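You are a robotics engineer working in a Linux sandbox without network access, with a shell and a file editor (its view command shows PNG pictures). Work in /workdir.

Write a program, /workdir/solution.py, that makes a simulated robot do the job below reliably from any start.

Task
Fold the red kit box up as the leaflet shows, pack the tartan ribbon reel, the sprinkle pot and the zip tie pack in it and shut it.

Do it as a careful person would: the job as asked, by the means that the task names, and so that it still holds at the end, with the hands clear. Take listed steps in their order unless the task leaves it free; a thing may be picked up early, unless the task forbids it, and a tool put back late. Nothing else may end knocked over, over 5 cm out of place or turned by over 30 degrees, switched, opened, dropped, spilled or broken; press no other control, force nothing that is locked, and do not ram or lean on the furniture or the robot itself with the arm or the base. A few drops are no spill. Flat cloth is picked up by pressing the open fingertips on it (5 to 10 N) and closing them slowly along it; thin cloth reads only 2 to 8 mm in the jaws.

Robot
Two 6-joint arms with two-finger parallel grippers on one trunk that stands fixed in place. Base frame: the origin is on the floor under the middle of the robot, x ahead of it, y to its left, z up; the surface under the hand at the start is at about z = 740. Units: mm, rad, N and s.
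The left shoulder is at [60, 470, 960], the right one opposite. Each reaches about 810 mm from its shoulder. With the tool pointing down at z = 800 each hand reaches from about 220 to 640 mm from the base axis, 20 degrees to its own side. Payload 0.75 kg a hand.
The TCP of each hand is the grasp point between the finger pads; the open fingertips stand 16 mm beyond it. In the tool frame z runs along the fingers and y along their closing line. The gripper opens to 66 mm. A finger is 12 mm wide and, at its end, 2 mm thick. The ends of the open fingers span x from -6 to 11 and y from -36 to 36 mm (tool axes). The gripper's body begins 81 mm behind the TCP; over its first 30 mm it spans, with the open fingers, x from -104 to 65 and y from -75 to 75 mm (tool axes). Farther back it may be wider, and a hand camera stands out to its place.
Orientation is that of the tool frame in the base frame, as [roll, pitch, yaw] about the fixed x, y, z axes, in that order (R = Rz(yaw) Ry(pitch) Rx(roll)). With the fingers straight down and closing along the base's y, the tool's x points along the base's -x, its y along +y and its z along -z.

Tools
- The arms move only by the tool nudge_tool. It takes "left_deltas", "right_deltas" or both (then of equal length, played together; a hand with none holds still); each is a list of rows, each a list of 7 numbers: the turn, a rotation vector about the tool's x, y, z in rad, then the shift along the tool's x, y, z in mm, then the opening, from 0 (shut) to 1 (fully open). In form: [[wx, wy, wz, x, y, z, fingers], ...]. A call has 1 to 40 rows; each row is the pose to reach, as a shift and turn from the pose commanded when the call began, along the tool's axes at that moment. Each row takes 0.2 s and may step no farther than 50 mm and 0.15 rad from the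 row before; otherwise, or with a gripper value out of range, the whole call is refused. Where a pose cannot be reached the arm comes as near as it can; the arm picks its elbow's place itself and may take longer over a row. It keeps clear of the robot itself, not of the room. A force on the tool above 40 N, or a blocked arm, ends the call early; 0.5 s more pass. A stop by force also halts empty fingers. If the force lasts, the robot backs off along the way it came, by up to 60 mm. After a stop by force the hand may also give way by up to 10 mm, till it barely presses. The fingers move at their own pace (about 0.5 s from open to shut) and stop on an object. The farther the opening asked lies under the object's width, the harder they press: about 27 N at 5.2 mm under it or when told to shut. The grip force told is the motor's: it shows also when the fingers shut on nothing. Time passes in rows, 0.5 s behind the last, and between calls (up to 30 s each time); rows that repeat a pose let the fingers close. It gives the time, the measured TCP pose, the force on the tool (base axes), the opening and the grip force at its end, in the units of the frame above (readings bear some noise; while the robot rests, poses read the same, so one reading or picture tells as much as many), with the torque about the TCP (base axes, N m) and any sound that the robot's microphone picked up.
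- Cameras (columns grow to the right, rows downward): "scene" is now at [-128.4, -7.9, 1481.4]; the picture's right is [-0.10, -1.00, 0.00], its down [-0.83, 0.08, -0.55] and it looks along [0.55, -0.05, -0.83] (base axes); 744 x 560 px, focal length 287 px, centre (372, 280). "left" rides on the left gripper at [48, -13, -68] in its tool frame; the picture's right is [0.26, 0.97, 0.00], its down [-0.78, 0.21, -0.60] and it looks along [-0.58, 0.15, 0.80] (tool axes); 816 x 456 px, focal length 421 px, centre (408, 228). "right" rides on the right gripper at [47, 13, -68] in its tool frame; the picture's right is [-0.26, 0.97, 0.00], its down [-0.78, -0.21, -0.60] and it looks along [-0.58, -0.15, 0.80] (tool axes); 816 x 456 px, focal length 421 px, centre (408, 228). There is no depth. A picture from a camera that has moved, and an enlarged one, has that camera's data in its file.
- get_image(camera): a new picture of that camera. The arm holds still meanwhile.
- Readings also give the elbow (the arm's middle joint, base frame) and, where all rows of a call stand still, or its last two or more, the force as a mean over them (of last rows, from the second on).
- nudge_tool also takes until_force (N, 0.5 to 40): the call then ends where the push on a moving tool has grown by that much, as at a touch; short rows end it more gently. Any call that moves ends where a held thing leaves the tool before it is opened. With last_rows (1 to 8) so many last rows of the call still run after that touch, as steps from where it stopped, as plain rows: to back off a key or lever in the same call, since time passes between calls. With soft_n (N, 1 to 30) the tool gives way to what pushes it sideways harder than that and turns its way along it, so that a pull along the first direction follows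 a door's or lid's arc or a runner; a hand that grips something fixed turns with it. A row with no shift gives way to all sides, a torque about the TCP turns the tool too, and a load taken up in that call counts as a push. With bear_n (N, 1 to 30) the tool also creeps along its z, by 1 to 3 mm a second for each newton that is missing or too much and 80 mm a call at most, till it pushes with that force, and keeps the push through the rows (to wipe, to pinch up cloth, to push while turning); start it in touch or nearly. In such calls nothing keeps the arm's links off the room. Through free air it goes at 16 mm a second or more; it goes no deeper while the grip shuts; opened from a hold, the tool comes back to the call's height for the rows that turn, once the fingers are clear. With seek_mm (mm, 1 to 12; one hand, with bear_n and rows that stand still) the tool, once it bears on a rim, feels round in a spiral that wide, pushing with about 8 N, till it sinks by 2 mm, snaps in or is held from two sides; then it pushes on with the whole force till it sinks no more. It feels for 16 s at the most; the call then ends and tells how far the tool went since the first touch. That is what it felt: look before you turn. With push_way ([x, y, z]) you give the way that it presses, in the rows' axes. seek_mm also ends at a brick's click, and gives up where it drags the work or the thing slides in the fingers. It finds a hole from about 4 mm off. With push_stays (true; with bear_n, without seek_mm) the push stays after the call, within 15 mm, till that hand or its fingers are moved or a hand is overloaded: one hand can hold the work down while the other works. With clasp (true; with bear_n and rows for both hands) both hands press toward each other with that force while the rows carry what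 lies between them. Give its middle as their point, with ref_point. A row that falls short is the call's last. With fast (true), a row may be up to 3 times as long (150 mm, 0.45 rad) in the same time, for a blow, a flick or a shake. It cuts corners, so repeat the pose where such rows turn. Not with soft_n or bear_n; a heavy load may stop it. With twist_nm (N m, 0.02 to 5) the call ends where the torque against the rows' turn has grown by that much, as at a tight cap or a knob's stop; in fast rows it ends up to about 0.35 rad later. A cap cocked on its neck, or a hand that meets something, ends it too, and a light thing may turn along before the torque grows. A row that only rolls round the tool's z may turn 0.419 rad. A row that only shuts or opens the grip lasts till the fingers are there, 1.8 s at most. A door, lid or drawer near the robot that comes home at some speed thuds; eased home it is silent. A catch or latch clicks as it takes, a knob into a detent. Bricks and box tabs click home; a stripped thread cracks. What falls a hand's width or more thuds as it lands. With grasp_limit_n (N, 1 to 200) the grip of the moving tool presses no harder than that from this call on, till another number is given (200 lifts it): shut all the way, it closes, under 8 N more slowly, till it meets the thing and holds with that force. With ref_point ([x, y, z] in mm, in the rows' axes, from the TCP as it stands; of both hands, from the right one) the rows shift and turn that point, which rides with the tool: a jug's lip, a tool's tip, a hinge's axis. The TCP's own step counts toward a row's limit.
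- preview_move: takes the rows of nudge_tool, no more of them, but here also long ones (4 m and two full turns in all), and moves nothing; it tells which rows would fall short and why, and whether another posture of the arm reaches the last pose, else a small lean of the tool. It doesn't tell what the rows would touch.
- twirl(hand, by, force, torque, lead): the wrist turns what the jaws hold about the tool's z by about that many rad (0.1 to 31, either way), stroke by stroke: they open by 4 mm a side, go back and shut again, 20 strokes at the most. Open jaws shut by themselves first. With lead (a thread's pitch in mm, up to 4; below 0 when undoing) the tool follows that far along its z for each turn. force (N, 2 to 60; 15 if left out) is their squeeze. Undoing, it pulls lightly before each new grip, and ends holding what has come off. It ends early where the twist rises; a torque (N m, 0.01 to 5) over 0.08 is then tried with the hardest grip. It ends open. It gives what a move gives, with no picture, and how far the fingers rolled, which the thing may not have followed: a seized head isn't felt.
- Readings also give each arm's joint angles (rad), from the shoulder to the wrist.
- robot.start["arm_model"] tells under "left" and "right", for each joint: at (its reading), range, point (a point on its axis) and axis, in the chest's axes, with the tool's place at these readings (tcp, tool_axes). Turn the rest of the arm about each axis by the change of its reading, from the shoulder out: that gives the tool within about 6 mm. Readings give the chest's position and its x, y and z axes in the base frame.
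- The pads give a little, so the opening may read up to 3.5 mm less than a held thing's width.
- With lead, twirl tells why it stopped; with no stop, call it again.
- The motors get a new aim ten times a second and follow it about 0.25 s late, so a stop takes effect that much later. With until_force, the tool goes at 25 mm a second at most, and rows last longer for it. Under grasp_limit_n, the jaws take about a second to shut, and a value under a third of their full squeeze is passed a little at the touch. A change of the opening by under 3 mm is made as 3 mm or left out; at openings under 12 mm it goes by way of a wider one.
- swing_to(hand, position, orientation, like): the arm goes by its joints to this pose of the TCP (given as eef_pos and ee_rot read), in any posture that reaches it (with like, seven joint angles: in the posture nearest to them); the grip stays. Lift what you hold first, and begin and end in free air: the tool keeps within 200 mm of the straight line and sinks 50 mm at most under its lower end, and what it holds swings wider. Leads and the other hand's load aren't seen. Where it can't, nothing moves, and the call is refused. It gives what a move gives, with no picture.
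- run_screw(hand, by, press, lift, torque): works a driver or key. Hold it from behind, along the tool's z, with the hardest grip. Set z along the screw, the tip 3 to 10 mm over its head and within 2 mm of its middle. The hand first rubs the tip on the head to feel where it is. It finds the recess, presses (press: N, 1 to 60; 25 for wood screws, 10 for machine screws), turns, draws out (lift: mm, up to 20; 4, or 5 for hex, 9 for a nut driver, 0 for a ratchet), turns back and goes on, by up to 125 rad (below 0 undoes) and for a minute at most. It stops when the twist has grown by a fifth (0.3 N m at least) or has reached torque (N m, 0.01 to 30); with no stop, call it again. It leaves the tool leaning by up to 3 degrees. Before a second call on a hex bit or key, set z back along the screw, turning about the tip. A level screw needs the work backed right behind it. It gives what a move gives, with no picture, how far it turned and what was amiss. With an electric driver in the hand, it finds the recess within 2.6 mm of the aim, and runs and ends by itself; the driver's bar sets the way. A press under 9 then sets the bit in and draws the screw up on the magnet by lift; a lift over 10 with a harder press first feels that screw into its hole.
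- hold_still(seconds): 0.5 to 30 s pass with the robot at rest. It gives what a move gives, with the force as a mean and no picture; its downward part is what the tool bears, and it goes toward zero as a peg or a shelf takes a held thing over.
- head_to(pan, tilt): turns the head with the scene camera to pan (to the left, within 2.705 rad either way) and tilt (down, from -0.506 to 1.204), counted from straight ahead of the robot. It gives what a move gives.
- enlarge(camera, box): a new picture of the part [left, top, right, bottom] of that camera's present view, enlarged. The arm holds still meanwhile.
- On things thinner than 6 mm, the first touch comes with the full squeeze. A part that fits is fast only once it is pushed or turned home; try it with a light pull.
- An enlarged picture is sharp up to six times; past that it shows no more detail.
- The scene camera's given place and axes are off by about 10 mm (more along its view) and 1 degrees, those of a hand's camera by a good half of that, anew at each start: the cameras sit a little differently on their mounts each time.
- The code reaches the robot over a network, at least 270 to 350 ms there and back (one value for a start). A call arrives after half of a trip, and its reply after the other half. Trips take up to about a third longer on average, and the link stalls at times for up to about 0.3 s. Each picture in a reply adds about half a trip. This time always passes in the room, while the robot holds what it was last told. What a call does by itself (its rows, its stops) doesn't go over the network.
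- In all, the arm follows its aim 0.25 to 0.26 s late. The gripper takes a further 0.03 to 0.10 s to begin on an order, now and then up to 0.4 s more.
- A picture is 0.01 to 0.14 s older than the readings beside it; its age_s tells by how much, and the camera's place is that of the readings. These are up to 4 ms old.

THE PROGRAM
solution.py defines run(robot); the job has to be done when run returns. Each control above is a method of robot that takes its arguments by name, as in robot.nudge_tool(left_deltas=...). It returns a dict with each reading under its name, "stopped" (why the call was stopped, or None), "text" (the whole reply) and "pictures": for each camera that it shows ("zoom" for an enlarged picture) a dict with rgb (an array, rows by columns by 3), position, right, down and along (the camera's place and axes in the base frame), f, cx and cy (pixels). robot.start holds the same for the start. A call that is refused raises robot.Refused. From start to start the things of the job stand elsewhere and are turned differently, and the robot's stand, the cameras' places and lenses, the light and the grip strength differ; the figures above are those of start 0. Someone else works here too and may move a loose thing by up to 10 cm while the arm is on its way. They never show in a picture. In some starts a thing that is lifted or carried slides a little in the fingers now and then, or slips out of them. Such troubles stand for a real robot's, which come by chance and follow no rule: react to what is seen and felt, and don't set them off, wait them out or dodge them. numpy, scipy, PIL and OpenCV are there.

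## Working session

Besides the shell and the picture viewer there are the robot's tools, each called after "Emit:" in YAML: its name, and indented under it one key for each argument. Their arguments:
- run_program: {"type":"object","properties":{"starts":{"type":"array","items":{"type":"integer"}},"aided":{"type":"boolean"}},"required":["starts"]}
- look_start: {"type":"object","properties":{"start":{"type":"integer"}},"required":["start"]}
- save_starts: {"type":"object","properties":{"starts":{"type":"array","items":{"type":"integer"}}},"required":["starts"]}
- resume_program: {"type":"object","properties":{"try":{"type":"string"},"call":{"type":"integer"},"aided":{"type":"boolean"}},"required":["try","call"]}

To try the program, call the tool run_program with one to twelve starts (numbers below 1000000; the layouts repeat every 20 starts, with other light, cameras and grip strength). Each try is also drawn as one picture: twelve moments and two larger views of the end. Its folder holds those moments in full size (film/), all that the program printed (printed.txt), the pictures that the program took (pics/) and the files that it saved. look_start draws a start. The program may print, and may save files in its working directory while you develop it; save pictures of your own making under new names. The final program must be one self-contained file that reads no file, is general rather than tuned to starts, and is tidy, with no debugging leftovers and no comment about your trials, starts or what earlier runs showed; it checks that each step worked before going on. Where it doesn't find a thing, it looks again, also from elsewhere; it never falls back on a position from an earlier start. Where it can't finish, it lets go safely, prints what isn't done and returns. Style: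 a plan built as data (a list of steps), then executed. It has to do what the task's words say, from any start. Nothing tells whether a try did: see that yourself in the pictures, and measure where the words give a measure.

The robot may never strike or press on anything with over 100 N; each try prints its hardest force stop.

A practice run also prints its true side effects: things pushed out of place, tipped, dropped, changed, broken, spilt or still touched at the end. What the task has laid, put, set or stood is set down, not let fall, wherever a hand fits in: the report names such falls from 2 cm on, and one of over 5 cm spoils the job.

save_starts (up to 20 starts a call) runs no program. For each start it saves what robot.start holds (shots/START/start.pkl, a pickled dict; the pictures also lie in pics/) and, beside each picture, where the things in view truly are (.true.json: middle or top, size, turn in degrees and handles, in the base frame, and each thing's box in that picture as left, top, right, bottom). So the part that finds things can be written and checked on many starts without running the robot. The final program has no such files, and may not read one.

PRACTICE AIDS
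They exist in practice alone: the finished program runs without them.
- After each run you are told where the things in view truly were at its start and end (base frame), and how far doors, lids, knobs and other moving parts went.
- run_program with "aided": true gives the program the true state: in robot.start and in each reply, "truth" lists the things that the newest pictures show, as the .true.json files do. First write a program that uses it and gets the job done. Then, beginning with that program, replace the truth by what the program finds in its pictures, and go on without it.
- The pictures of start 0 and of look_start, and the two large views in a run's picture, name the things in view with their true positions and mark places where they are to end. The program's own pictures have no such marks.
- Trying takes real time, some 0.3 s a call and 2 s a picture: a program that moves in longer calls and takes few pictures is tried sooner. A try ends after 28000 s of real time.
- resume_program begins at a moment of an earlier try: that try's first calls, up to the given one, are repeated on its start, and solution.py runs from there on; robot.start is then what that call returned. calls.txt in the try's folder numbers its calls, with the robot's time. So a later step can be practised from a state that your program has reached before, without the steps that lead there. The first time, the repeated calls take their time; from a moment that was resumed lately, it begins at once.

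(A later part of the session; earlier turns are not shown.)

```bash
cd /workdir && cat src/g_plan.py
```

```text
# ---------------------------------------------------------------------------- planning and moving
# A stroke is a list of keys in the box frame: a tool pose, the opening, the force to push
# with, the mm to go in a row and the rows to rest. A choice is one way to make a stroke.

Key = namedtuple('Key', 'T gap push step rest', defaults=(NOTHING, 6, 0))
Choice = namedtuple('Choice', 'cost hand keys tag spheres', defaults=(None,))
ASIDE = {'left': pose(DOWN, (340, 260, 960)), 'right': pose(DOWN, (340, -380, 960))}
PARKED = {'left': pose(DOWN, (330, 480, 1000)), 'right': pose(DOWN, (330, -560, 1000))}


def key(R, point, touch, *rest, **named):
    """The key that has the tool's point touch at a point of the box frame."""
    return Key(pose(R, np.asarray(point, float) - R @ touch), *rest, **named)


def lifted(k, height, step=12):
    return k._replace(T=shifted(k.T, height * UP), push=NOTHING, step=step, rest=0)


def drawn_back(k, length, step=12):
    return k._replace(T=shifted(k.T, -length * k.T[:3, 2]), push=NOTHING, step=step, rest=0)


def low_corner(R):
    """The x of the fingertip's edge that is lowest at this orientation."""
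    return TIP_X[0] if R[2, 0] > 0.02 else TIP_X[1] if R[2, 0] < -0.02 else tip()[0]


def leaning(lean, toward, flip):
    """The tool leaning back toward a bearing, with the jaws across the lean."""
    way = np.array([cos(toward), sin(toward), 0])
    return frame(-way * tan(lean) - UP, flip * cross(UP, way))


def bearing(B, hand, spot):
    """The direction of the hand's shoulder from a spot, in the box frame."""
    d = apply(inv(B), SHOULDER[hand])[:2] - spot
    return np.degrees(np.arctan2(d[1], d[0]))


def strain(q):
    """How awkward a posture is; infinite where it is of no use."""
    if margin(q) < 0.1 or q[2] < 0.35 or q[4] < 0.25:
        return np.inf
    excess = ((1.2 - q[2]) / 0.35, (0.62 - q[2]) / 0.1, (0.55 - q[4]) / 0.2,
              (0.35 - margin(q)) / 0.2, (abs(q[3]) - 0.8) / 0.6)
    return sum(max(0, e) ** 2 for e in excess)


class Room:
    """What the hands keep clear of when the box stands at B, but for the things to touch."""

    def __init__(self, job, B, touch=(), least=4):
        self.B, self.least = B, least
        blocks = [b for name, b in {**job.things, **job.items}.items() if name not in touch]
        self.things = len(blocks)
        blocks += [block._replace(pose=B @ block.pose) for block in job.packed.values()]
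        for name, F in zip(NAMES, places(job.angles)):
            corners = CORNERS[name]
            if name not in touch and apply(F, corners)[:, 2].max() > 6:
                blocks.append(Block(B @ F, corners.min(0), corners.max(0) + CARD * UP))
        self.poses, self.low, self.high = (np.array(column) for column in zip(*blocks))

    def distances(self, points):
        local = (points - self.poses[:, None, :3, 3]) @ self.poses[:, :3, :3]
        return block_distance(local, self.low[:, None], self.high[:, None]).min(1)

    def box_gap(self, angles):
        return self.distances(box_points(self.B, angles))[:self.things].min()

    def hand_gap(self, hand, T, gap):
        points = apply(T, hand_points(hand, gap))
        return min(self.distances(points).min(), points[24:, 2].min() - TABLE)

    def rate(self, choice):
        """The choice with the cost of its postures added, or None if it cannot be made."""
        postures, cost, gap = [], 0, np.inf
        for k in choice.keys:
            q = ik(choice.hand, self.B @ k.T)
            cost = max(cost, strain(q))
            if cost == np.inf or postures and np.abs(q - postures[-1]).max() > 1.5:
                return None
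            postures.append(q)
        some = [*zip(postures, choice.keys)][::-max(1, len(postures) // 8)]
        for k in choice.keys[:2] + [k for _, k in some]:
            gap = min(gap, self.hand_gap(choice.hand, self.B @ k.T, k.gap))
            if gap < self.least:
                return None
        return choice._replace(cost=choice.cost + cost + (max(0, 16 - gap) / 6) ** 2,
                               spheres=[(q, k.gap) for q, k in some])

    def rank(self, choices, count=60):
        best = sorted(filter(None, map(self.rate, choices)), key=lambda c: c.cost)[:count]
        return [c._replace(spheres=np.concatenate([arm_spheres(c.hand, *s) for s in c.spheres]))
                for c in best]


def best_pair(first, second, mismatch=lambda a, b: 0):
    """The cheapest two choices that the two hands can make together: cost and the two."""
    best = (np.inf, None, None)
    for a, b in product(first, second):
        cost = a.cost + b.cost + mismatch(a.tag, b.tag)
        if a.hand != b.hand and cost < best[0]:
            gap = sphere_gap(a.spheres, b.spheres)
            cost += np.inf if gap < 6 else (max(0, 35 - gap) / 12) ** 2
            best = min(best, (cost, a, b), key=lambda option: option[0])
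    return best


def route(job, hand, T, gap):
    """A free way to T, as the poses up and across, and those down."""
    room, other, start = Room(job, job.box), job.arms[OTHER[hand]].spheres(), job.arms[hand].goal()
    random = np.random.default_rng(job.attempt)
    detours = [[], [ASIDE[hand]], [PARKED[hand]]] + [
        [shifted(between(start, T, t), random.uniform((-120, -150, 0), (60, 150, 160)))]
        for t in random.uniform(size=40)]

    def spare(P):
        """How far the hand at P keeps from the things around it and from the other arm."""
        q = ik(hand, P)
        return np.array([room.hand_gap(hand, P, gap),
                         -np.inf if q is None else sphere_gap(arm_spheres(hand, q, gap), other)])

    def usable(P):
        q = ik(hand, P)
        return margin(q) > 0.06 and q[2] > 0.3

    def leg(E, height, clear):
        """The way from E up to a height: plumb, or else back along the tool's axis."""
        least = np.minimum((clear, 12), spare(E)) - 5
        for way in (UP, -E[:3, 2]):
            poses = line(E, shifted(E, max(0, height - E[2, 3]) / max(way[2], 0.6) * way), 23, 0.1)
            if usable(poses[-1]) and all((spare(P) > least).all() for P in poses):
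                return poses
        return None

    for clear in (14 if job.calibrated else 30, 5):
        legs = {height: (leg(start, height, clear), leg(T, height, clear))
                for height in (810, 840, 870, 910, 960, 1020, 1080)}
        for vias, (height, (up, down)) in product(detours, legs.items()):
            vias = [shifted(E, max(0, height - E[2, 3]) * UP) for E in vias]
            if not (up and down and all(map(usable, vias))):
                continue
            postures, across = [ik(hand, E) for E in (up[-1], *vias, down[-1])], []
            for a, b in zip(postures, postures[1:]):
                n = max(np.abs(b - a).max() / 0.11, count_steps(fk(hand, a), fk(hand, b), 38, 0.125))
                across += [fk(hand, q) for q in np.linspace(a, b, int(n) + 2)[1:]]
            if all((spare(P) > (clear, 8)).all() for P in across[:-1]):
                return up + across, down[-2::-1] + [T]
    raise Stuck(f'there is no free way for the {hand} hand')


def go(job, hand, T, gap, check=None):
    """Takes a hand through free air to T; check is called before it comes down."""
    arm = job.arms[hand]
    if np.abs(arm.solve(T) - arm.q).max() < 0.06 and not arm.adrift:
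        return stroke(job, hand, [Key(inv(job.box) @ T, gap, step=8)])
    across, down = route(job, hand, T, max(gap, arm.gap))
    path = [(P, arm.gap if k < 2 else gap, NOTHING) for k, P in enumerate(across + down)]
    arm.trim = np.zeros(6)
    if check or arm.adrift:
        job.play({hand: path[:len(across)]})
        path = path[len(across):]
    if arm.adrift:
        job.swing(hand, arm.goal())
    if check:
        check()
    job.play({hand: path})


def reach(job, hand, keys, check=None):
    go(job, hand, job.box @ keys[0].T, keys[0].gap, check)


def strokes(job, keys, braced=False, **options):
    """Takes each hand through its keys, all in the same time.

    In a braced stroke of one hand, the other, which holds the box down, pushes against it.
    """
    paths = {}
    for hand in keys:
        arm = job.arms[hand]
        arm.trim, path = np.zeros(6), [(arm.goal(), arm.gap, arm.push)]
        for k in keys[hand]:
            (A, gap, push), T, force = path[-1], job.box @ k.T, job.box[:3, :3] @ k.push
            n = max(count_steps(A, T, k.step, k.step / 90), int(norm(force - push) / 6 + .99))
            path += [(between(A, T, t), gap + (k.gap - gap) * t, push + (force - push) * t)
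                     for t in np.minimum(np.arange(1, n + 1 + k.rest) / n, 1)]
        paths[hand] = path[1:]
        if braced:
            holder = job.arms[OTHER[hand]]
            paths[holder.hand] = [
                (holder.goal(), holder.gap, holder.push * UP - 0.6 * push * (X + Y))
                for *_, push in path[1:]]
    n = max(map(len, paths.values()))
    job.play({hand: [path[int(np.ceil((k + 1) * len(path) / n)) - 1] for k in range(n)]
              for hand, path in paths.items()}, **options)


def stroke(job, hand, keys, **options):
    strokes(job, {hand: keys}, **options)


def present(job, hand):
    """The key that a hand is at."""
    arm = job.arms[hand]
    return Key(inv(job.box) @ arm.goal(), arm.gap, job.box[:3, :3].T @ arm.push)


def shortfall(job, hand):
    """By how much the fingertips have fallen short of their goal, in the box frame."""
    goal, there = apply(job.arms[hand].goal(), tip()), apply(job.where(hand), tip())
    return job.box[:3, :3].T @ (goal - there)


def settle(job, hand, tolerance=2, tries=2):
    """Leans on the joints until the hand is where it is meant to be."""
    arm = job.arms[hand]
    for _ in range(tries):
        if norm(shortfall(job, hand)) < tolerance:
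            break
        arm.trim = np.clip(arm.trim + arm.q - job.joints(hand), -.05, .05)
        job.play({hand: [(arm.goal(), arm.gap, arm.push)] * 2})


def let_go(job, *hands):
    """Eases off whichever of the hands is pressing, and lifts it."""
    for hand in hands:
        if norm(job.arms[hand].push) > 0:
            k = present(job, hand)
            stroke(job, hand, [lifted(k, 0), lifted(k, 25)])


def park(job, *hands):
    let_go(job, *hands)
    for hand in sorted(hands, key=lambda h: -job.arms[h].goal()[2, 3]):
        if count_steps(job.arms[hand].goal(), PARKED[hand], 20, 0.2) > 1:
            go(job, hand, PARKED[hand], job.arms[hand].gap)


def back_off(job):
    """Frees both hands after a mishap and brings them to their parking places."""
    for hand, arm in job.arms.items():
        k = Key(inv(job.box) @ job.where(hand), FULL_GAP, rest=3)
        if job.where(hand)[2, 3] < 980:
            for keys in ([k, drawn_back(k, 45, 9)], [k, lifted(k, 45)], [k]):
                try:
                    stroke(job, hand, keys, grasp_limit_n=200)
                    break
                except Stuck:
                    arm.q = job.joints(hand)
    for hand in SIGN:
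        try:
            park(job, hand)
        except Stuck:
            job.arms[hand].q = job.joints(hand)
        job.swing(hand, PARKED[hand])


def measure(job, guesses, *rivals):
    """Looks at creases, and takes the hands out of the view until the first can be seen."""
    idle = [hand for hand in SIGN if not job.arms[hand].push.any()]
    for hands in ((), idle[:1], idle, SIGN):
        park(job, *hands)
        try:
            if shows(job.look(guesses, *rivals), guesses):
                return
        except Stuck:
            pass
    raise Stuck('the box cannot be made out')


# ---------------------------------------------------------------------------- holding and sliding

def press_keys(R, spot, gap, force, level=CARD):
    touch = (low_corner(R), 0, TIP_Z)
    return [key(R, (*spot, level + 19), touch, gap), key(R, (*spot, level + 1), touch, gap),
            key(R, (*spot, level), touch, gap, -force * UP)]


def holds(job, B, hands, spots):
    """The ways to hold the box down with open fingertips at one of the spots (x, y, force)."""
    room, found, lightest = Room(job, B), [], min(spot[2] for spot in spots)
    for hand, (*spot, force) in product(hands, spots):
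        found += room.rank([
            Choice((lean / 45) ** 2 + (force - lightest) / 3, hand,
                   press_keys(leaning(lean, bearing(B, hand, spot) + swing, flip), spot, 60, force),
                   spot)
            for lean, swing, flip in product((12, 24, 34, 44), (-45, -20, 0, 25), (1, -1))], 14)
    return sorted(found, key=lambda choice: choice.cost)


def make_way(job, choice):
    """Takes the other hand off if it stands where this choice needs room."""
    other = OTHER[choice.hand]
    let_go(job, *SIGN)
    if sphere_gap(job.arms[other].spheres(), choice.spheres) < 30:
        go(job, other, ASIDE[other], job.arms[other].gap)


def hold_down(job, hold):
    make_way(job, hold)
    reach(job, hold.hand, hold.keys, job.check_box)
    stroke(job, hold.hand, hold.keys[1:3])
    job.check_box()


def sliders(job, goal):
    """Where to press to slide the box: with one hand if it needn't turn, or else with both."""
    room, arrived, ranked = Room(job, job.box), Room(job, goal), []
    reaches = {'left': (-30, -65) + (-130, -180) * int(job.angles['front wall'] < 5),
               'right': (30, 65) + (130, 230) * int(job.angles['back wall'] < 5)}
    turning = abs(heading(inv(job.box) @ goal)) > 0.1
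    for hand, ys in reaches.items():
        choices = []
        for spot, lean, swing, flip in product(product((-55, 0, 55), ys), (8, 20, 28, 36, 44),
                                               (-45, -20, 0, 30), (1, -1)):
            R = leaning(lean, bearing(job.box, hand, spot) + swing, flip)
            cost = (lean / 30) ** 2 + (-abs(spot[1]) if turning else np.hypot(*spot)) / 150
            choices.append(Choice(cost, hand, press_keys(R, spot, 0, 11), spot))
        ranked.append(room.rank(filter(None, map(arrived.rate, choices)), 40))
    if turning:
        return list(filter(None, best_pair(*ranked)[1:]))
    return sorted(ranked[0] + ranked[1], key=lambda choice: choice.cost)[:1]


def slide(job, goal, choices):
    """Slides the box over the table under the fingertips."""
    hands, start = [choice.hand for choice in choices], job.box
    make_way(job, choices[0])
    park(job, *(hand for hand in SIGN if hand not in hands))
    for choice in choices:
        reach(job, choice.hand, choice.keys, job.check_box if choice is choices[-1] else None)
    strokes(job, {choice.hand: choice.keys[1:] for choice in choices})
    for _ in range(3):
        if len(hands) == 1:
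            goal = pose(job.box[:3, :3], goal[:3, 3])
        way = line(np.eye(4), inv(job.box) @ goal, 25, 0.1)
        grips = {hand: present(job, hand) for hand in hands}
        if not all(Room(job, goal, NAMES, 0).rate(Choice(0, hand, [k], None))
                   for hand, k in grips.items()):
            break
        strokes(job, {hand: [k._replace(T=M @ k.T, step=12) for M in way]
                      for hand, k in grips.items()})
        job.box = goal
        job.look()
        if count_steps(job.box, goal, 4, 0.02) == 1 or count_steps(job.box, start, 4, 0.02) == 1:
            break
    eased = {hand: k._replace(T=shifted(k.T, -shortfall(job, hand) * (1, 1, 0)))
             for hand in hands for k in [present(job, hand)]}
    strokes(job, {hand: [k._replace(push=k.push / 2), lifted(k, 0), lifted(k, 25)]
                  for hand, k in eased.items()})


def arrange(job, home, planner, later={}, ease=1.5, enough=9):
    """Gives the planner's choices, after sliding the box near home if that serves them.

    later holds crease angles that also need room; ease is what it is worth not to slide.
    With each try the box may come closer to the things around it.
    """
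    def remoteness(B):
        turned = heading(B) % 360 - 180
        return (((B[0, 3] - home[0]) / 28) ** 2 + ((B[1, 3] - home[1]) / 70) ** 2
                + (turned / 7) ** 2)

    def clearance(B):
        room = Room(job, B)
        return min(room.box_gap(job.angles), room.box_gap({**job.angles, **later}))

    def better_place(yaws):
        best, effort, goal, tried = plan[0] + remoteness(job.box) - ease, plan[0], None, 0
        grid = product(home[0] + np.arange(-90, 31, 15), home[1] + np.arange(-180, 31, 12), yaws)
        for B in sorted((on_table(*spot) for spot in grid), key=remoteness):
            if effort < enough and remoteness(B) + effort > best or tried > 24 and best < np.inf:
                break
            if remoteness(B) < best and clearance(B) > least + 4:
                there, tried = planner(B)[0], tried + 1
                cost = there + remoteness(B) + max(0, 14 - clearance(B)) / 3
                if cost < best:
                    best, effort, goal = cost, there, B
        return goal

    least = max(1 - 4 * job.attempt, -10)
    for _ in range(2):
        plan = planner(job.box) if clearance(job.box) > least else (np.inf,)
        now = heading(job.box) % 360
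        for yaws in ([now if abs(now - yaw) < 2 else yaw for yaw in range(150, 201, 10)], [now]):
            goal = better_place(yaws)
            choices = goal is not None and sliders(job, goal)
            if choices:
                slide(job, goal, choices)
                plan = planner(job.box)
            if choices or goal is None:
                break
        if plan[0] < np.inf:
            return plan[1:]
    raise Stuck('the hands find no postures for it')


def askew(offset):
    """The cost of pushing along a line that misses the holding hand by this much."""
    return (offset / 20) ** 2 if abs(offset) < 45 else np.inf


def with_holder(job, work, touch, hands, spots, mismatch=lambda a, b: 0, least=4):
    """A planner for a stroke of one hand while the other holds the box down."""
    def planner(B):
        ranked = Room(job, B, touch, least).rank(work(B) if callable(work) else work)
        helpers = [hand for hand in hands if any(choice.hand != hand for choice in ranked)]
        return best_pair(ranked, holds(job, B, helpers, spots), mismatch)
    return planner
```

```bash
cd /workdir && cat src/h_calib.py src/j_lid.py
```

```text
# ---------------------------------------------------------------------------- calibration

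Sighting = namedtuple('Sighting', 'points rays normals')
LOOSE = np.array([.03, .03, .06, 25, 25, 15])


def sighted(view, points, pixels, normals):
    """Points that were seen on edges at these pixels."""
    return Sighting(points, (pixels - view.centre) / view.f, normals * view.f)


def misfit(sighting, camera):
    """By how many pixels the points would lie off their edges for a camera at this pose."""
    points, rays, normals = sighting
    d = apply(inv(camera), points)
    return ((d[:, :2] / np.maximum(d[:, 2:], 1) - rays) * normals).sum(1)


def finger_outline(view, mount, gap):
    """Points on the fingers' outline as their hand's camera sees it, and the way out of it."""
    points, normals = [], []
    for side in (1, -1):
        corners = np.array([(x, side * (gap / 2 + y), TIP_Z - d) for d in (0, 38)
                            for x in (TIP_X[0] - .365 * d, TIP_X[1] + .194 * d)
                            for y in (.103 * d - .19, 1.56 + .459 * d)])
        pixels = view.project(mount, corners)
        hull = cv2.convexHull(np.float32(pixels), returnPoints=False)[:, 0]
        for a, b in zip(hull, np.roll(hull, -1)):
            n = int(min(norm(pixels[b] - pixels[a]) / 3, 25)) * (min(a, b) < 4)
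            normal = unit((pixels[b] - pixels[a])[::-1] * (1, -1))
            points += [corners[a] + (corners[b] - corners[a]) * (k + .5) / n for k in range(n)]
            normals += [normal * np.sign(normal @ (pixels[a] - pixels.mean(0)))] * n
    return np.array(points), np.array(normals)


def finger_sighting(view, light, mount, gap, reach):
    points, normals = finger_outline(view, mount, gap)
    pixels = view.project(mount, points)
    across = sample(light, pixels[:, None]
                    + np.arange(-reach - 4, reach + 4.5)[:, None] * normals[:, None])
    good = (across[:, :-6] < 1) & (across[:, 6:] > np.maximum(across[:, :-6] + 0.3, 1))
    offset, found = peaks(across[:, 4:-2] - across[:, 2:-4], good, 4 * reach)
    found &= view.inside(pixels, reach)
    pixels = pixels + offset[:, None] * normals
    return sighted(view, points[found], pixels[found], normals[found])


def fit_mount(arm, groups):
    """Finds how the camera truly sits on its hand, from groups of (picture, opening).

    In the mean of the pictures with one opening, the dark fingers stand out from all else.
    """
    view, means = View(groups[0][0][0]), []
    for group in groups:
        light = np.mean([View(picture).rgb.max(2) for picture, _ in group], 0)
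        level = 0.8 * cv2.threshold(np.uint8(light), 0, 255, cv2.THRESH_OTSU)[0]
        means.append((light / level, np.mean([gap for _, gap in group])))

    def contrast(shifts, light, gap):
        points, normals = finger_outline(view, arm.told_mount, gap)
        pixels = view.project(arm.told_mount, points - shifts[:, None] @ arm.told_mount[:3, :3].T)
        inner, outer = (np.clip(sample(light, pixels + d * normals), .7, 1.2) for d in (-7, 7))
        return (outer - inner).mean(1)

    shifts = np.array(list(product(np.arange(-24, 25, 2.0), repeat=3)))
    merit = np.concatenate([sum(contrast(some, *mean) for mean in means)
                            for some in np.split(shifts, 25)])
    x, spread = np.r_[NOTHING, shifts[np.argmax(merit)]], np.repeat((.012, 8), 3)
    for reach in (14, 6, 3):
        seen = [finger_sighting(view, light, arm.told_mount @ twist(x), gap, reach)
                for light, gap in means]

        def errors(x):
            return np.concatenate([misfit(s, arm.told_mount @ twist(x)) for s in seen] + [x / spread])
        x = least_squares(errors, x, x_scale=spread, loss='cauchy', f_scale=reach / 4).x
    arm.mount = arm.told_mount @ twist(x)


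def fit_arms(job, sightings, rough):
    """Finds the blank's place and the arms' joint offsets from (hand, joints, sighting)."""
    spread = np.r_[15, 15, 1.7, np.tile([.02] * 6 + [.005, .005, .001, 2, 2, 1], 2)]

    def unpack(x):
        box = on_table(*(x[:3] + (rough[0, 3], rough[1, 3], heading(rough))))
        return box, {hand: (y[:6], twist(y[6:])) for hand, y in zip(SIGN, x[3:].reshape(2, 12))}

    def errors(x):
        box, arms = unpack(x)
        return np.concatenate([
            misfit(s, inv(box) @ fk(hand, q + arms[hand][0]) @ arms[hand][1] @ job.arms[hand].mount)
            * np.sqrt(12 / len(s.points)) for hand, q, s in sightings] + [0.7 * x / spread])

    solution = least_squares(errors, 0 * spread, x_scale=spread, loss='soft_l1')
    job.box, arms = unpack(solution.x)
    for hand, arm in job.arms.items():
        arm.offsets, arm.tool = arms[hand]
    return np.sqrt((solution.fun ** 2).sum() / 12 / len(sightings))


def vantage_points(job, hand, count=8):
    """Varied poses from which the hand's camera sees much of the blank's outline."""
    random, room = np.random.default_rng(job.attempt), Room(job, job.box, least=35)
    outline, found = box_points(job.box, FLAT)[OUTLINE[3]], []
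    for _ in range(6000):
        R = turn(UP, random.uniform(0, 360)) @ turn(X, random.uniform(0, 35))
        R = R @ turn(UP, random.uniform(0, 360)) @ DOWN
        T = pose(R, random.uniform((-130, -200, 70), (130, 200, 170)))
        seen = apply(inv(job.box @ T @ job.arms[hand].mount), outline)
        u, v = (seen[:, :2] / np.maximum(seen[:, 2:], 1)).T
        shown = (np.abs(u) < .95) & (v > -.53) & (v < np.where(np.abs(u) < .3, .53, -.28))
        choice = shown.sum() > 28 and room.rate(Choice(0, hand, [Key(T, FULL_GAP)], None))
        if choice and choice.cost < 2.5 and margin(ik(hand, job.box @ shifted(T, 70 * UP))) > 0.2:
            found.append((job.box @ T, ik(hand, job.box @ T)))
            if len(found) == 60:
                break
    if len(found) < count:
        raise Stuck(f'the {hand} hand cannot look at the blank')
    known, chosen = np.eye(6) * 1e-3, []
    for _ in range(count):
        gains = [J.T @ J for J in (jacobian(hand, q) * np.repeat((1, .1), 3)[:, None]
                                   for _, q in found)]
        best = int(np.argmax([np.linalg.slogdet(known + gain)[1] for gain in gains]))
        known += gains[best]
        chosen.append(found.pop(best))
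    return [T for T, _ in sorted(chosen, key=lambda pair: pair[1][5])]


def find_blank(job):
    """Finds the flat blank, turning the head if need be; gives its view and the camera over it."""
    pan, tilt = job.reply['head pan, tilt']
    for turned in (None, (0, 0.95), (0.5, 0.95), (-0.5, 0.95), (pan, tilt)):
        if turned:
            job.call('head_to', pan=float(turned[0]), tilt=float(turned[1]))
        for B in search(job.overview(), FLAT, (400, -100), range(0, 360, 5)):
            view = job.zoom(box_points(B, FLAT), 12)
            fit = view.refine(inv(B) @ view.camera, FLAT, LOOSE, 0, (40, 24, 12, 6, 3, 3))
            if fit.share > 0.7:
                B = view.camera @ inv(fit.camera)
                job.box = on_table(B[0, 3], B[1, 3], heading(B))
                return view, fit.camera
    raise Stuck('the flat blank is not to be seen')


def set_scene_camera(job, view, over_box):
    """Corrects the scene camera so that it sees the blank where that is known to be."""
    correction = inv(view.camera) @ job.box @ over_box
    job.scene_mount = job.scene_mount @ correction
    job.scene.camera, view.camera = job.scene.camera @ correction, view.camera @ correction


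def survey(job):
    """Finds the things around the box that hands and box have to keep clear of."""
    view = job.overview()
    job.things = {'platform': PLATFORM, **dict(enumerate(red_heaps(view, job.box)))}
    for name, shape, xs, ys, least in (('leaflet', LEAFLET, (430, 780), (-480, 230), 0.45),
                                       ('tray', TRAY, (260, 660), (-80, 480), 0.6)):
        spans = np.arange(*xs, 7.0), np.arange(*ys, 7.0), np.arange(-30, 31, 3.0)
        block, merit = spot_shape(view, shape, spans, (6, 3, 3))
        if merit > least:
            job.things[name] = block
    spot_items(job, ITEMS, job.things['tray'].pose[:2, 3] if 'tray' in job.things else (420, 200))


def sight_blank(job, hand, joints, picture, reaches):
    """The blank's outline in a hand camera's picture, as a list of one sighting or none."""
    arm, view = job.arms[hand], View(picture, FINGER_BLACK)
    camera = inv(job.box) @ fk(hand, joints + arm.offsets) @ arm.tool @ arm.mount
    fit = view.refine(camera, FLAT, 2 * LOOSE, 0, reaches)
    edges = view.match(view.edges(fit.camera, FLAT), 3)
    found = sighted(view, edges.point, edges.pixel, edges.normal)
    return [(hand, joints, found)] * int(fit.share > 0.75)


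def calibrate(job):
    """Finds the blank, and from its outline the errors of both arms and all three cameras."""
    for hand, arm in job.arms.items():
        arm.offsets, arm.tool = np.zeros(6), np.eye(4)
        job.swing(hand, PARKED[hand])
    view, over_box = find_blank(job)
    set_scene_camera(job, view, over_box)
    survey(job)
    rough, shots, sightings = job.box, [], []
    for hand in ('right', 'left'):
        fingers = []
        for k, T in enumerate(vantage_points(job, hand)):
            go(job, hand, T, 40 if k % 2 else FULL_GAP)
            job.wait(0.6)
            shots.append((hand, job.joints(hand), job.picture(hand)))
            fingers.append((shots[-1][2], job.reading(hand, 'opening')))
        park(job, hand)
        fit_mount(job.arms[hand], (fingers[::2], fingers[1::2]))
    for shot in shots:
        sightings += sight_blank(job, *shot, (70, 45, 25, 12, 6, 4))
        if len(sightings) > 1:
            fit_arms(job, sightings, rough)
    sightings = sum((sight_blank(job, *shot, (16, 8, 4)) for shot in shots), [])
    if min(sum(seen[0] == hand for seen in sightings) for hand in SIGN) < 6:
        raise Stuck('a hand camera saw too little of it')
    error = fit_arms(job, sightings, rough)
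    if max(norm(arm.tool[:3, 3]) for arm in job.arms.values()) > 6:
        raise Stuck('what the hand cameras saw does not fit together')
    set_scene_camera(job, view, over_box)
    before = job.box
    job.look()
    if count_steps(before, job.box, 2.5, 0.012) > 1 or error > 2.5:
        raise Moved('the blank did not lie still')
    job.calibrated = True
    survey(job)
# ---------------------------------------------------------------------------- the lid

LID = BACK + WINGS
FRONT_SPOTS = list(product((0, 30), (-40, -60), [19]))
LID_HOME = (380, -90)
AJAR = 72


def hinged(name, *angles):
    return place(name, dict(zip(BACK, angles)))


def flap_edge(job, x=0):
    return apply(place('flap', job.angles), (x, 389, 0))


def lift_keys(x, lean, flip):
    """Lifts the flat lid by the flap's edge; the last two keys let it down again."""
    make, hinge = scooper(Y, lean, flip), np.array([x, 152.7, CARD / 2])
    return crack_keys(make, hinge, Y, 236.3, 12) + [
        make(hinge + 236 * arc(Y, 23), -2 * arc(Y, 30), 9), make(hinge + 260 * arc(Y, 18), step=9)]


def lift_lid(job):
    """A lid that is still felt on the finger at the top stays a little off the table."""
    work = [Choice((lean / 4) ** 2 + (x / 60) ** 2, 'right', lift_keys(x, lean, flip), x)
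            for x, lean, flip in product((0, -30, 30), (0, 4, -4), (1, -1))]
    planner = with_holder(job, work, LID, ['left'], FRONT_SPOTS,
                          lambda x, spot: askew(x - spot[0]))
    work, hold = arrange(job, LID_HOME, planner, ease=0.5)
    hold_down(job, hold)
    reach(job, 'right', work.keys)
    stroke(job, 'right', work.keys[1:-2], braced=True)
    borne = job.reading('right', 'grasp_force') > 0.8
    stroke(job, 'right', work.keys[-2:], braced=True)
    job.angles.update(zip(BACK, (0, 2.5 * borne)))


def raise_keys(edge, lean, flip):
    """Gets under the flap's edge and pushes lid and back wall up, and past upright."""
    make = scooper(Y, lean, flip, 35)
    pointing = make(NOTHING).T[:3, 2]

    def at(angle, depth=45, step=11):
        F = hinged('flap', min(angle, 90), max(angle - 90, 0))
        way = pointing if angle < 55 else -F[:3, 1]
        return make(apply(F, (edge[0], 389, 0)) + depth * way, step=step)

    low = np.array([edge[0], edge[1], max(edge[2] - 25, -1)])
    first = np.degrees(np.arcsin(min(1, (edge[2] + 40) / 287)))
    keys = [make(low + (0, 22, 50)), make(low + 22 * Y, -2 * UP, rest=1),
            make(low - 18 * Y, -2 * UP)] + [at(angle) for angle in np.linspace(first, 120, 11)]
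    keys += [keys[-1]._replace(rest=15)] + [at(a, step=16) for a in np.linspace(120, 45, 7)[1:]]
    return keys + [at(45, -25, 16)]


def raise_back(job):
    work = [Choice((lean / 15) ** 2 + (x / 60) ** 2, 'right',
                   raise_keys(flap_edge(job, x), lean, flip), None)
            for x, lean, flip in product((0, -30, 30), (0, 12, -12), (1, -1))]
    work_on_lid(job, work, ease=1.5)


def camera_up(lean, toward):
    R = leaning(lean, toward, 1)
    return R if R[2, 0] > 0 else leaning(lean, toward, -1)


def hold_for_lid(job, work, ease=5):
    """Picks a stroke for the right hand and holds the box down for it with the left.

    An empty box is held on its base, a packed one on the top of its front wall.
    """
    def planner(B):
        helpers = (Room(job, B, FRONT).rank(on_top) if job.packed
                   else holds(job, B, ['left'], FRONT_SPOTS))
        return best_pair(Room(job, B, LID).rank(work), helpers)

    on_top = [Choice(abs(lean - 52) / 10 + abs(toward + 90) / 10, 'left',
                     press_keys(camera_up(lean, toward), (0, -98.5), 40, 15, 54.5), toward)
              for lean, toward in product((40, 46, 52), (-90, -80, -100))]
    best, hold = arrange(job, LID_HOME, planner, ease=ease)
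    hold_down(job, hold)
    reach(job, 'right', best.keys)
    return best, hold


def work_on_lid(job, work, ease=5):
    stroke(job, 'right', hold_for_lid(job, work, ease)[0].keys[1:])


def pinch_keys(at, now, top, dwell):
    """Pinches a panel, bends it to top and lets go where it comes to rest.

    at(angle) gives the tool's pose for each angle of the panel's crease.
    """
    start, end = Key(at(now), 44, step=7), Key(at(0.63 * top - 7), 24, rest=2)
    keys = [drawn_back(start, 50), start, start._replace(gap=0, rest=3)]
    keys += [Key(at(a), 0, step=9) for a in np.linspace(now, top, 11)[1:]]
    keys += [keys[-1]._replace(rest=dwell)]
    keys += [Key(at(a), 0, step=8) for a in np.linspace(top, 0.63 * top - 7, 5)[1:]]
    return keys + [end, drawn_back(end, 50)]


def fold_wing(job, side):
    """Pinches a wing at its end and rolls it in; the gripper pushes the flap back meanwhile."""
    name, s = f'{side} wing', SIGN[side]

    def at(flip, tilt, angle):
        way = (-s * tan(np.interp(angle, (40, 140), (10, tilt))), -1, 0)
        grip = key(frame(way, flip * UP), (s * 125, 310, CARD / 2), tip(), 0)
        return place(name, {**job.angles, name: angle}) @ grip.T

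    work_on_lid(job, [
        Choice((38 - tilt) / 3, 'right',
               pinch_keys(partial(at, flip, tilt), job.angles[name], overbend(job, name), 70), None)
        for flip, tilt in product((1, -1), (38, 32, 26))])
    job.angles['flap'] = -25


def fold_flap(job):
    top = overbend(job, 'flap')

    def at(x, flip, back, angle):
        lid = job.angles['lid'] - np.interp(angle, (20, top), (0, back))
        grip = key(frame(-Y, flip * UP), (x, 366, CARD / 2), tip(), 0)
        return hinged('flap', job.angles['back wall'], lid, angle) @ grip.T

    work_on_lid(job, [
        Choice(back / 15 + abs(x) / 40, 'right',
               pinch_keys(partial(at, x, flip, back), job.angles['flap'], top, 0), None)
        for x, flip, back in product((0, -30, 30), (1, -1), (0, 12, 25, 40, 55))])


def lid_key(R, wall, lid, along, force=0, step=9, off=0):
    """The key for pushing on the lid's outside, this far along from the back wall."""
    F = hinged('lid', wall, lid)
    return key(R, apply(F, (0, 152.7 + along, -3 - off)), tip(), 0, force * F[:3, 2], step)


def lower_keys(job, R):
    """Pushes the lid from behind until it is ajar, and then down; the last four do that.

    A lid that has been shut before folds more readily than its wall, and its wings would
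    land on the back ears; so it is pushed close to the wall.
    """
    at, now = partial(lid_key, R), np.array([job.angles[name] for name in BACK[:2]])
    if now[1] < 25:
        keys = [at(*now, 172, off=30), at(*now, 172, off=10)]
        keys += [at(*both, 172) for both in np.linspace(now, np.maximum(now, (68, 32)), 5)[1:]]
        keys += [at(76, 32, 120, 1), at(86, 32, 65, 2), at(90, 36, 60, 3, 5), at(90, 55, 60, 3, 3)]
    else:
        keys = [at(*now, 25, off=30), at(*now, 25, off=10)]
        keys += [at(*both, 25, 4, 4) for both in np.linspace(now, (90, now[1] + 5), 4)]
    return keys + [at(90, lid, 60, force, step) for lid, force, step in (
        (63, 3, 3), (AJAR, 3, 3), (AJAR, 8, 2), (78, 9, 2), (86, 12, 2))]


def flap_keys(job, R):
    """Comes down in front of the flap, pushes it in over the inner wall and comes off it."""
    def at(angle, offset, push=NOTHING, step=9):
        edge = apply(hinged('flap', 90, AJAR, angle), (0, 389, 0))
        return key(R, edge + offset, tip(), 40, push, step)

    now = job.angles['flap']
    before = [at(now, (0, -22, -8)), at(now, (0, -6, -10))]
    before.insert(0, lifted(before[0], 78 - before[0].T[2, 3], 9))
    push = [at(angle, -8 * UP, 7 * Y, 4) for angle in np.linspace(now + 5, 85, 3)]
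    push.append(key(R, (0, -87, 63), tip(), 40, 6 * Y, 4))
    return before, push, [key(R, (0, *point), tip(), 40) for point in ((-104, 66), (-110, 85))]


def look_ajar(job):
    """The lid's angle while the right hand holds it half shut."""
    unheld, job.angles = job.angles, {**job.angles, 'back wall': 90, 'lid': AJAR}
    try:
        job.look({'lid': (45, 88)})
        return job.angles['lid']
    finally:
        job.angles = unheld


def guide_flap(job, ajar, braced, before, push):
    """Sets the lid just high enough for the flap to pass the front wall, and pushes that in."""
    rise = 0
    for _ in range(3):
        stroke(job, 'right', [ajar._replace(T=shifted(ajar.T, rise * UP), rest=1)])
        lid = look_ajar(job)
        if lid < 57:
            raise Stuck('the lid catches on something')
        if -3 < lid - AJAR < 1.5:
            break
        rise += np.clip(lid - AJAR, -3, 6)
    stroke(job, 'left', before[1:])
    strokes(job, {'left': push, 'right': [braced._replace(T=shifted(braced.T, rise * UP))]})
    box = job.box
    if look_ajar(job) > 82 or count_steps(box, job.box, 13, 0.09) > 1:
        raise Stuck('the flap stays outside')


def shut_lid(job):
    """The right hand brings the lid down while the left guides the flap in behind the front."""
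    pusher, guide = hold_for_lid(job, [
        Choice(abs(lean - 48) / 10 + abs(toward - 90) / 30, 'right',
               lower_keys(job, camera_up(lean, toward)), None)
        for lean, toward in product((40, 48, 55), (90, 70, 50))])
    R, held = camera_up(30, guide.tag), present(job, 'left')
    before, push, out = flap_keys(job, R)
    stroke(job, 'right', pusher.keys[1:-4])
    stroke(job, 'left', [lifted(held, 0), lifted(held, 6), before[0]])
    guide_flap(job, *pusher.keys[-4:-2], before, push)
    stroke(job, 'right', pusher.keys[-2:])
    press = press_keys(R, (0, -78), 40, 20, 54.5)
    stroke(job, 'left', [*out, lifted(press[0], 10), *press[1:]])
    job.angles.update(zip(BACK, (90, 92, 86)))
    let_go(job, 'right', 'left')
    park(job, *SIGN)
    job.wait(3)


def look_at_lid(job):
    """The lid has either stayed down, or sprung back together with its wall."""
    measure(job, {'lid': (55, 98), 'back wall': (78, 95), 'flap': (0, 95)},
            {'lid': (0, 66), 'back wall': (15, 74), 'flap': (0, 95)})
    if job.angles['back wall'] < 74:
        job.look(dict.fromkeys(WINGS, (50, 110)))


def lid_is_shut(job):
    return job.angles['lid'] > 85 and job.angles['back wall'] > 84 and job.angles['flap'] > 45
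```

```bash
cd /workdir && cat src/i_walls.py; cat mk.sh; cat dev/sub.py
```

```text
# ---------------------------------------------------------------------------- sides and ears
# A flat panel offers nothing to grip. One finger's inner face is pressed against its edge
# and lifts it by friction; the crease keeps enough of that bend for the tip to get under.

OVERBEND = {'side': (164, 168), 'front ear': (147, 156), 'back ear': (154, 160),
            'wing': (166, 172), 'flap': (105, 125)}


def overbend(job, name):
    """How far to bend a crease so that it springs back to its angle; farther with each try."""
    first, most = OVERBEND[name.split(' ', 1)[-1]]
    return min(first + 5 * job.attempt, most)


def scooper(u, lean, flip, tilt=4.5):
    """Makes keys for the finger whose inner face pushes an edge that points along u."""
    R = frame(-u * tan(tilt) - cross(UP, u) * tan(lean) - UP, flip * u)

    def make(p, push=NOTHING, step=6, gap=62, rest=0):
        touch = (low_corner(R), flip * gap / 2, TIP_Z)
        return key(R, (p[0], p[1], max(p[2], -1)), touch, gap, push, step, rest)
    return make


def arc(u, angle):
    return cos(angle) * u + sin(angle) * UP


def crack_keys(make, hinge, u, length, force):
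    """Lifts a flat panel by the friction at its edge."""
    edge = hinge + length * u - 2.5 * UP
    keys = [make(edge + 7 * u + 32 * UP), make(edge + 7 * u, -3 * UP, 5, rest=1),
            make(edge, -force / 2 * u - 3 * UP, 2), make(edge, -force * u - 2 * UP, 2)]
    for a, step in ((75 / length, 0.5), (300 / length, 2.3),
                    *product((7, 13, 19, 25, 32), [length / 22])):
        out, normal = arc(u, a), arc(u, a + 90)
        push = min(1, a / 13) * 230 / length * normal - force * (1 - a / 120) * out
        keys.append(make(hinge + length * out - 2.3 * normal, push, step))
    return keys


def behind(F, edge, u, depth, tilt=4.5):
    """Where a fingertip bears a panel (pose F, lying along u when flat), and its way to push."""
    out, normal = F[:3, :3] @ u, F[:3, 2]
    if out @ u < sin(tilt + 1):
        return apply(F, edge) - depth * out, normal
    return apply(F, edge) - depth * arc(u, 89 - tilt), arc(u, 184.5 - tilt)


def side_strokes(side, y, later, lean, flip, now=0, top=164, force=18):
    """The strokes that crack a side's crease, leave its edge, bend it over, press, come back.

    On the side next to the robot the hand leans over with the card as it presses.
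    """
    u, name = SIGN[side] * X, f'{side} side'
    make, edge = scooper(u, SIGN[side] * lean, flip), 146.6 * u + later * Y

    def at(a):
        return behind(place(name, {name: a}), edge, u, 11)

    def pushing(a, push, tilt=0):
        point, way = at(a)
        tilted = scooper(u, SIGN[side] * lean, flip, 4.5 + tilt * (side == 'right'))
        return tilted(point, push * way, 5, 62 - a / 6)

    crack = crack_keys(make, 96.4 * u + y * Y + CARD / 2 * UP, u, 50.2, force)
    leave = [crack[-1]._replace(push=crack[-1].push / 4), crack[0]._replace(step=8)]
    if now < 25:
        over = [make(edge + 7 * u + 30 * UP), make(edge + 7 * u - UP, -2 * UP, 5, rest=1),
                make(edge - UP, -8 * u - UP, 3)]
    else:
        over = [make(at(now)[0] + 10 * u + z * UP, gap=44) for z in (36, 0)]
    over += [pushing(*stage) for stage in (
        (20, 9), (30, 8), (45, 7), (60, 6), (75, 6), (90, 6), (105, 7), (120, 8), (135, 8, 2),
        (146, 5, 6)) if stage[0] > now]
    press = [pushing(*stage)._replace(rest=2) for stage in (
        (155, 5, 10), (top, 8, 12), (top, 13, 14.5), (top, 18, 17), (top, 23, 19.5))]
    back = [make(point, step=10, gap=40) for point in
            (at(125)[0], at(100)[0], at(78)[0], 116 * u + later * Y + 66 * UP)]
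    return crack, leave, over, press, back


def fold_side(job, side):
    name, ys = f'{side} side', (-80, -40, 0, 40, 80)
    now, top = job.angles[name], overbend(job, name)
    ways = {(hand, tag): side_strokes(side, *tag, now, top)
            for hand, y, on, lean, flip in product(SIGN, ys, (0, 45, 90), (0, 4, 8), (1, -1))
            for tag in [(y, np.clip(y + on * SIGN[hand], -85, 85), lean * SIGN[hand], flip)]}

    def work(B):
        room = Room(job, B, family(name), 2)
        for (hand, tag), (crack, leave, over, press, back) in ways.items():
            alone = room.rate(Choice((tag[2] / 3) ** 2 + abs(tag[1] - tag[0]) / 60, hand,
                                     [press[0], press[-1], *back], tag))
            if alone:
                yield alone._replace(keys=(crack + leave) * int(now <= 3) + over)

    spots = list(product(SIGN[side] * np.array((-45, -15, 15)), (-120, *ys), [21]))
    planner = with_holder(job, work, family(name), SIGN, spots,
                          lambda tag, spot: askew(tag[0] - spot[1]), least=2)
    work, hold = arrange(job, (384 + 14 * SIGN[side], -90), planner, {name: 90})
    hold_down(job, hold)
    for force in (18, 20, 22, 24) * int(now <= 3):
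        crack, leave = side_strokes(side, *work.tag, force=force)[:2]
        reach(job, work.hand, crack)
        stroke(job, work.hand, crack[1:], braced=True)
        borne = job.reading(work.hand, 'grasp_force') > 0.8
        stroke(job, work.hand, leave, braced=True)
        job.look()
        if borne:
            break
    over, press, back = ways[work.hand, work.tag][2:]
    reach(job, work.hand, over)
    stroke(job, work.hand, over[1:], braced=True)
    let_go(job, hold.hand)
    go(job, hold.hand, ASIDE[hold.hand], hold.keys[0].gap)
    for k in press:
        if norm(job.reading(work.hand, 'wrist_force')) > 33:
            job.wait(20)
            continue
        stroke(job, work.hand, [k])
        if k is not press[0] and shortfall(job, work.hand)[2] > -3:
            break
    job.wait(12)
    stroke(job, work.hand, back)
    job.angles.update(zip(family(name), (90, -30, -30)))


def ear_keys(side, end, back, leans, yaws, flip, now, top):
    """Pushes an ear round, low down, while the tool leans back toward a bearing and turns along.

    leans and yaws give the tool's first and last.
    """
    s, e = SIGN[side], 1 if end == 'back' else -1

    def way(a):
        return np.array([-s * sin(a), e * cos(a), 0])

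    def at(a, z, step=7, rest=0):
        yaw = np.interp(a, (10, 120), yaws)
        toward = -tan(np.interp(a, (-40, 80), leans)) * np.array([cos(back), sin(back), 0])
        lag, normal = max(a, 0) - yaw, way(max(a, 0) + 90)
        clear = 0.14 + (0.38 if flip * s * e * lag > 0 else 0.23) * abs(sin(lag))
        R = frame(toward + normal * max(0, clear - toward @ normal) - UP, -flip * way(yaw + 90))
        point = (s * 96.4, e * 98.3, z + 12) + 42 * way(a) - 3 * way(a + 90)
        return key(R, point, tip(58, flip), 58, step=step, rest=rest)

    keys = [at(now - 20, 56), at(now - 20, 5)]
    keys += [at(a, np.interp(a, (50, top), (5, -3))) for a in np.linspace(now, top, 10)]
    return keys + [at(top, -4, rest=20), at(120, -6), at(95, -8), at(66, -8), at(66, 56, 12)]


def fold_ear(job, side, end):
    name, s, e = f'{side} {end} ear', SIGN[side], 1 if end == 'back' else -1

    def work(B):
        for hand, yaws, leans, flip in product(
                SIGN, product((0, 20), (60, 75, 88)),
                ((0, 0), (20, 20), (8, 27), (14, 35), (18, 41), (35, 35)), (1, -1)):
            keys = ear_keys(side, end, bearing(B, hand, (96 * s, 98 * e)), leans, yaws, flip,
                            job.angles[name], overbend(job, name))
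            cost = abs(yaws[1] - 75) / 30 + (leans[1] / 25) ** 2 + (leans[0] != leans[1]) / 2
            yield Choice(cost, hand, keys, None)

    levers = {(x, y): np.hypot(x - 96 * s, y - 98 * e)
              for x, y in product((-50, 0, 50), (-130, -55, 0, 55))}
    spots = [(*spot, max(7, lever / 10 - 12)) for spot, lever in levers.items() if lever > 110]
    planner = with_holder(job, work, (name, f'{side} side'), SIGN, spots)
    work, hold = arrange(job, (370, -90), planner, ease=3)
    hold_down(job, hold)
    reach(job, work.hand, work.keys)
    stroke(job, work.hand, work.keys[1:])


# ---------------------------------------------------------------------------- the rolled front wall

FRONT = ROLL + ('right front ear', 'left front ear')
TUCKED = dict(zip(ROLL, (90, 84, 96)))
BASE_SPOTS = list(product((0, 20, 45), (30, 65), [15]))


def rolled(angles):
    return place('inner wall', dict(zip(ROLL, angles)))


def front_strokes(x, lean, flip, tilts, force=11):
    """The strokes that come up to the inner wall's edge, pry it up and push the front panels over.

    The tool's tilt falls from the first of tilts to the second while prying, so that the elbow
    does the lifting; the shoulder of a stretched arm is too weak for it.
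    """
    end, make = 210.5 if 35 < abs(x) < 71 else 207.5, scooper(-Y, lean, flip, tilts[0])

    def at(angles, depth, push, step):
        tilt = np.interp(sum(angles), (0, 44, 96), tilts)
        point, way = behind(rolled(angles), (x, -end, 0), -Y, depth + end - 207.5, tilt)
        return scooper(-Y, lean, flip, tilt)(point, push * way + min(push, 1.5) * UP, step)

    come = [make((x, -end - 9, 40)), make((x, -end - 9, -1), -3 * UP, 6, rest=1),
            make((x, -end, -1), force * (0.9 * Y - 0.25 * UP), 2)]
    pry = [at(angles, depth, force, 3) for angles, depth in (
        ((2, 1, 1), 1), ((4, 4, 3), 1), ((7, 7, 5), 2), ((12, 11, 7), 3), ((22, 14, 8), 4))]
    over = [at(*stage) for stage in (
        ((40, 24, 10), 8, 5, 7), ((56, 30, 10), 12, 4, 7), ((68, 36, 10), 14, 4, 7),
        ((45, 26, 6), 14, 0, 12), ((26, 20, 2), 14, 0, 12), ((12, 14, 0), 14, 0, 12))]
    return come, pry, over + [make((x, -end - 12, 50), step=12)]


def scoop_front(job, tag, wanted):
    """Between the keys of the prying, the force on the jaws tells how hard the finger bears."""
    (come, pry, over), force = front_strokes(*tag), 11
    reach(job, 'left', come)
    stroke(job, 'left', come[1:], braced=True)
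    for n in range(len(pry)):
        borne = 2 * job.reading('left', 'grasp_force')
        force = force + np.clip(0.7 * (wanted - borne), -3, 3 - n) if borne > 4 else 5
        k, lag = front_strokes(*tag, force)[1][n], max(0, shortfall(job, 'left')[2])
        stroke(job, 'left', [k._replace(T=shifted(k.T, lag * UP))], braced=True)
    stroke(job, 'left', over, braced=True)


def front_is_up(job):
    return job.angles['front wall'] + job.angles['wall top'] > 20


def raise_front(job):
    liked = 30 if job.attempt % 2 else 22
    work = [Choice((lean / 4) ** 2 + (x / 60) ** 2 + (tilts[0] != liked) * (0.5 + job.attempt), 'left',
                   sum(front_strokes(x, lean, flip, tilts), []), (x, lean, flip, tilts))
            for x, lean, flip, tilts in product((-20, 0, 20, 53), (0, 4, 8), (1, -1),
                                                ((22, 14, 22), (30, 20, 36)))]
    planner = with_holder(job, work, FRONT, ['right'], [(x, y, 19) for x, y, _ in BASE_SPOTS],
                          lambda tag, spot: askew(tag[0] - spot[0]))
    work, hold = arrange(job, (350, -90), planner)
    hold_down(job, hold)
    for force in (15, 12, 16, 13):
        scoop_front(job, work.tag, force)
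        job.look({'front wall': (0, 45), 'wall top': (0, 24)})
        if front_is_up(job):
            break


def jaws(outer, inner, tilt, flip, push=NOTHING, step=5):
    """The key with the fingertips at two points and the tool tilted about the line between."""
    y = unit(np.subtract(inner, outer))
    R = turn(y, tilt) @ frame(y * y[2] - UP, flip * y)
    return key(R, np.add(outer, inner) / 2, tip(), norm(np.subtract(inner, outer)), push, step)


def tuck_keys(x, tilt, flip, sprung):
    """One finger stands the front wall up; the other rolls the inner wall over and down.

    It first presses close behind the wall top, so that this crease is bent before the next,
    and at last it rises a little, so that the tabs don't jam on the base. The final two keys
    pinch the walls together and drag the tabs down into their slots.
    """
    def astride(inner, lean, gap, push=NOTHING, step=6):
        return jaws(inner - gap * arc(Y, lean), inner, tilt, flip, push, step)

    stages = [((25, 30, 0), 30, 38, 30, 2), ((45, 38, 0), 32, 45, 54, 2),
              ((65, 42, 2), 36, 45, 54, 2), ((83, 46, 4), 36, 45, 54, 2),
              ((89, 56, 8), 26, 38, 38, 4), ((89, 72, 10), 17, 30, 29, 8),
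              ((89, 90, 14), 14, 22, 24, 12), ((89, 90, 28), 24, 14, 31, 7),
              ((89, 88, 44), 32, 5, 34, 6)]
    if sprung:
        keys = [astride(np.array([x, -122, 112]), 40, 52)]
        stages[:5] = ((50, 55, 30), 24, 40, 52, 0), ((70, 55, 30), 24, 40, 50, 2), (
            (87, 56, 24), 22, 38, 42, 3)
    else:
        keys = [astride(np.array([x, *p]), 24, 0.5, step=9) for p in ((-205, 80), (-200, 34))]
    for angles, down, lean, gap, force in stages:
        F = rolled(angles)
        push = force * unit(F[:3, 2] - UP) + 3 * Y * (force > 4)
        keys.append(astride(apply(F, (x, -159.5 - down, 0)), lean, gap, push))
    for outer, inner, force in (((-105, 24), (-68, 22), 4), ((-105, 10), (-68, 8), 1),
                                ((-105, 6), (-80, 5.5), 0), ((-106, 6), (-91, 7), 0),
                                ((-103, 1), (-93, 1), 17)):
        keys.append(jaws((x, *outer), (x, *inner), tilt, flip, -force * UP, 4))
    return keys[:-1] + [keys[-2]._replace(gap=0, rest=5), keys[-1]._replace(gap=0, step=2, rest=2)]


def look_at_roll(job):
    if job.clicks > 1:
        job.angles.update(TUCKED)
    measure(job, {'front wall': (0, 96), 'wall top': (0, 96), 'inner wall': (0, 112)})


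def roll_is_down(job):
    return (job.clicks > 1 and job.levelled and job.angles['front wall'] > 82
            and job.angles['wall top'] > 60)


def roll_down(job, keys):
    """Rolls the inner wall down and works its tabs into their slots, pinching hard and lightly."""
    reach(job, 'left', keys)
    stroke(job, 'left', keys[1:-3])
    low = keys[-1]._replace(push=-10 * UP, rest=8)
    for squeeze, part in ((200, keys[-3:]), (6, [low]), (200, [low]), (5, [low]), (2, [low])) * 3:
        stroke(job, 'left', part, grasp_limit_n=squeeze)
        if job.clicks > 1:
            break
    home, wide = job.reading('left', 'opening') < 13, low._replace(gap=60)
    stroke(job, 'left', [lifted(low, 0), lifted(wide, 9, 2)._replace(rest=2)])
    stroke(job, 'left', [lifted(wide, 75)], grasp_limit_n=200)
    if not home:
        job.angles.update(zip(ROLL, (50, 50, 60)))
        raise Stuck('the inner wall does not come home')
    job.angles.update(TUCKED)
    job.look()


def press_home(job, hold):
    """Presses the wall top level, and harder if the tabs have not yet clicked."""
    work = [Choice((lean / 10) ** 2 + (x / 40) ** 2, 'left',
                   press_keys(leaning(lean, -90, flip), (x, -96.5), 30, 14, 54), None)
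            for x, lean, flip in product((0, 30), (0, 12, 24), (1, -1))]
    work = best_pair(Room(job, job.box, FRONT).rank(work), [hold])[1]
    if work is None:
        raise Stuck('the hand finds no posture for pressing the tabs')
    reach(job, 'left', work.keys)
    stroke(job, 'left', work.keys[1:2])
    for force in (15, 20, 25):
        stroke(job, 'left', [work.keys[2]._replace(push=-force * UP, rest=3)])
        if job.clicks > 1:
            break
    job.levelled = True
    let_go(job, 'left')


def tuck_front(job):
    sprung = job.angles['front wall'] > 44
    work = [Choice((x / 20) ** 2 + (tilt / 12) ** 2, 'left', tuck_keys(x, tilt, flip, sprung), x)
            for x, tilt, flip in product((0, 20), (0, 12, -12, 22, -22), (1, -1))]
    work, hold = arrange(job, (360, -90), with_holder(job, work, FRONT, ['right'], BASE_SPOTS))
    hold_down(job, hold)
    if job.clicks < 2 or job.levelled:
        roll_down(job, work.keys)
    press_home(job, hold)
#!/bin/bash
# mk.sh final | mk.sh dev [STOP text] [state.pkl] [extra.py]
cd /workdir
python3 - "$@" <<'PY'
import sys,glob,base64
a=sys.argv[1:]+['']*4
s='\n\n'.join(open(f).read().rstrip('\n')+'\n' for f in sorted(glob.glob('src/[a-z]_*.py')))
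if a[0]=='dev':
    s+="\nSTOP=%r\nSTATE=%r\n"%(a[1],[base64.b64encode(open(f,'rb').read()).decode() for f in a[2].split(',') if f])+open('dev/harness.py').read()+(open(a[3]).read() if a[3] else '')
open('solution.py','w').write(s)
PY
python3 -c "import solution" && wc -l solution.py
def sub(f,a,b,n=1):
    f='/workdir/'+f; s=open(f).read(); assert a in s,(f,a); open(f,'w').write(s.replace(a,b) if n==0 else s.replace(a,b,n))
def cut(f,a,b,new):
    f='/workdir/'+f; s=open(f).read(); i=s.index(a); j=s.index(b,i) if b else len(s); open(f,'w').write(s[:i]+new+s[j:])
```

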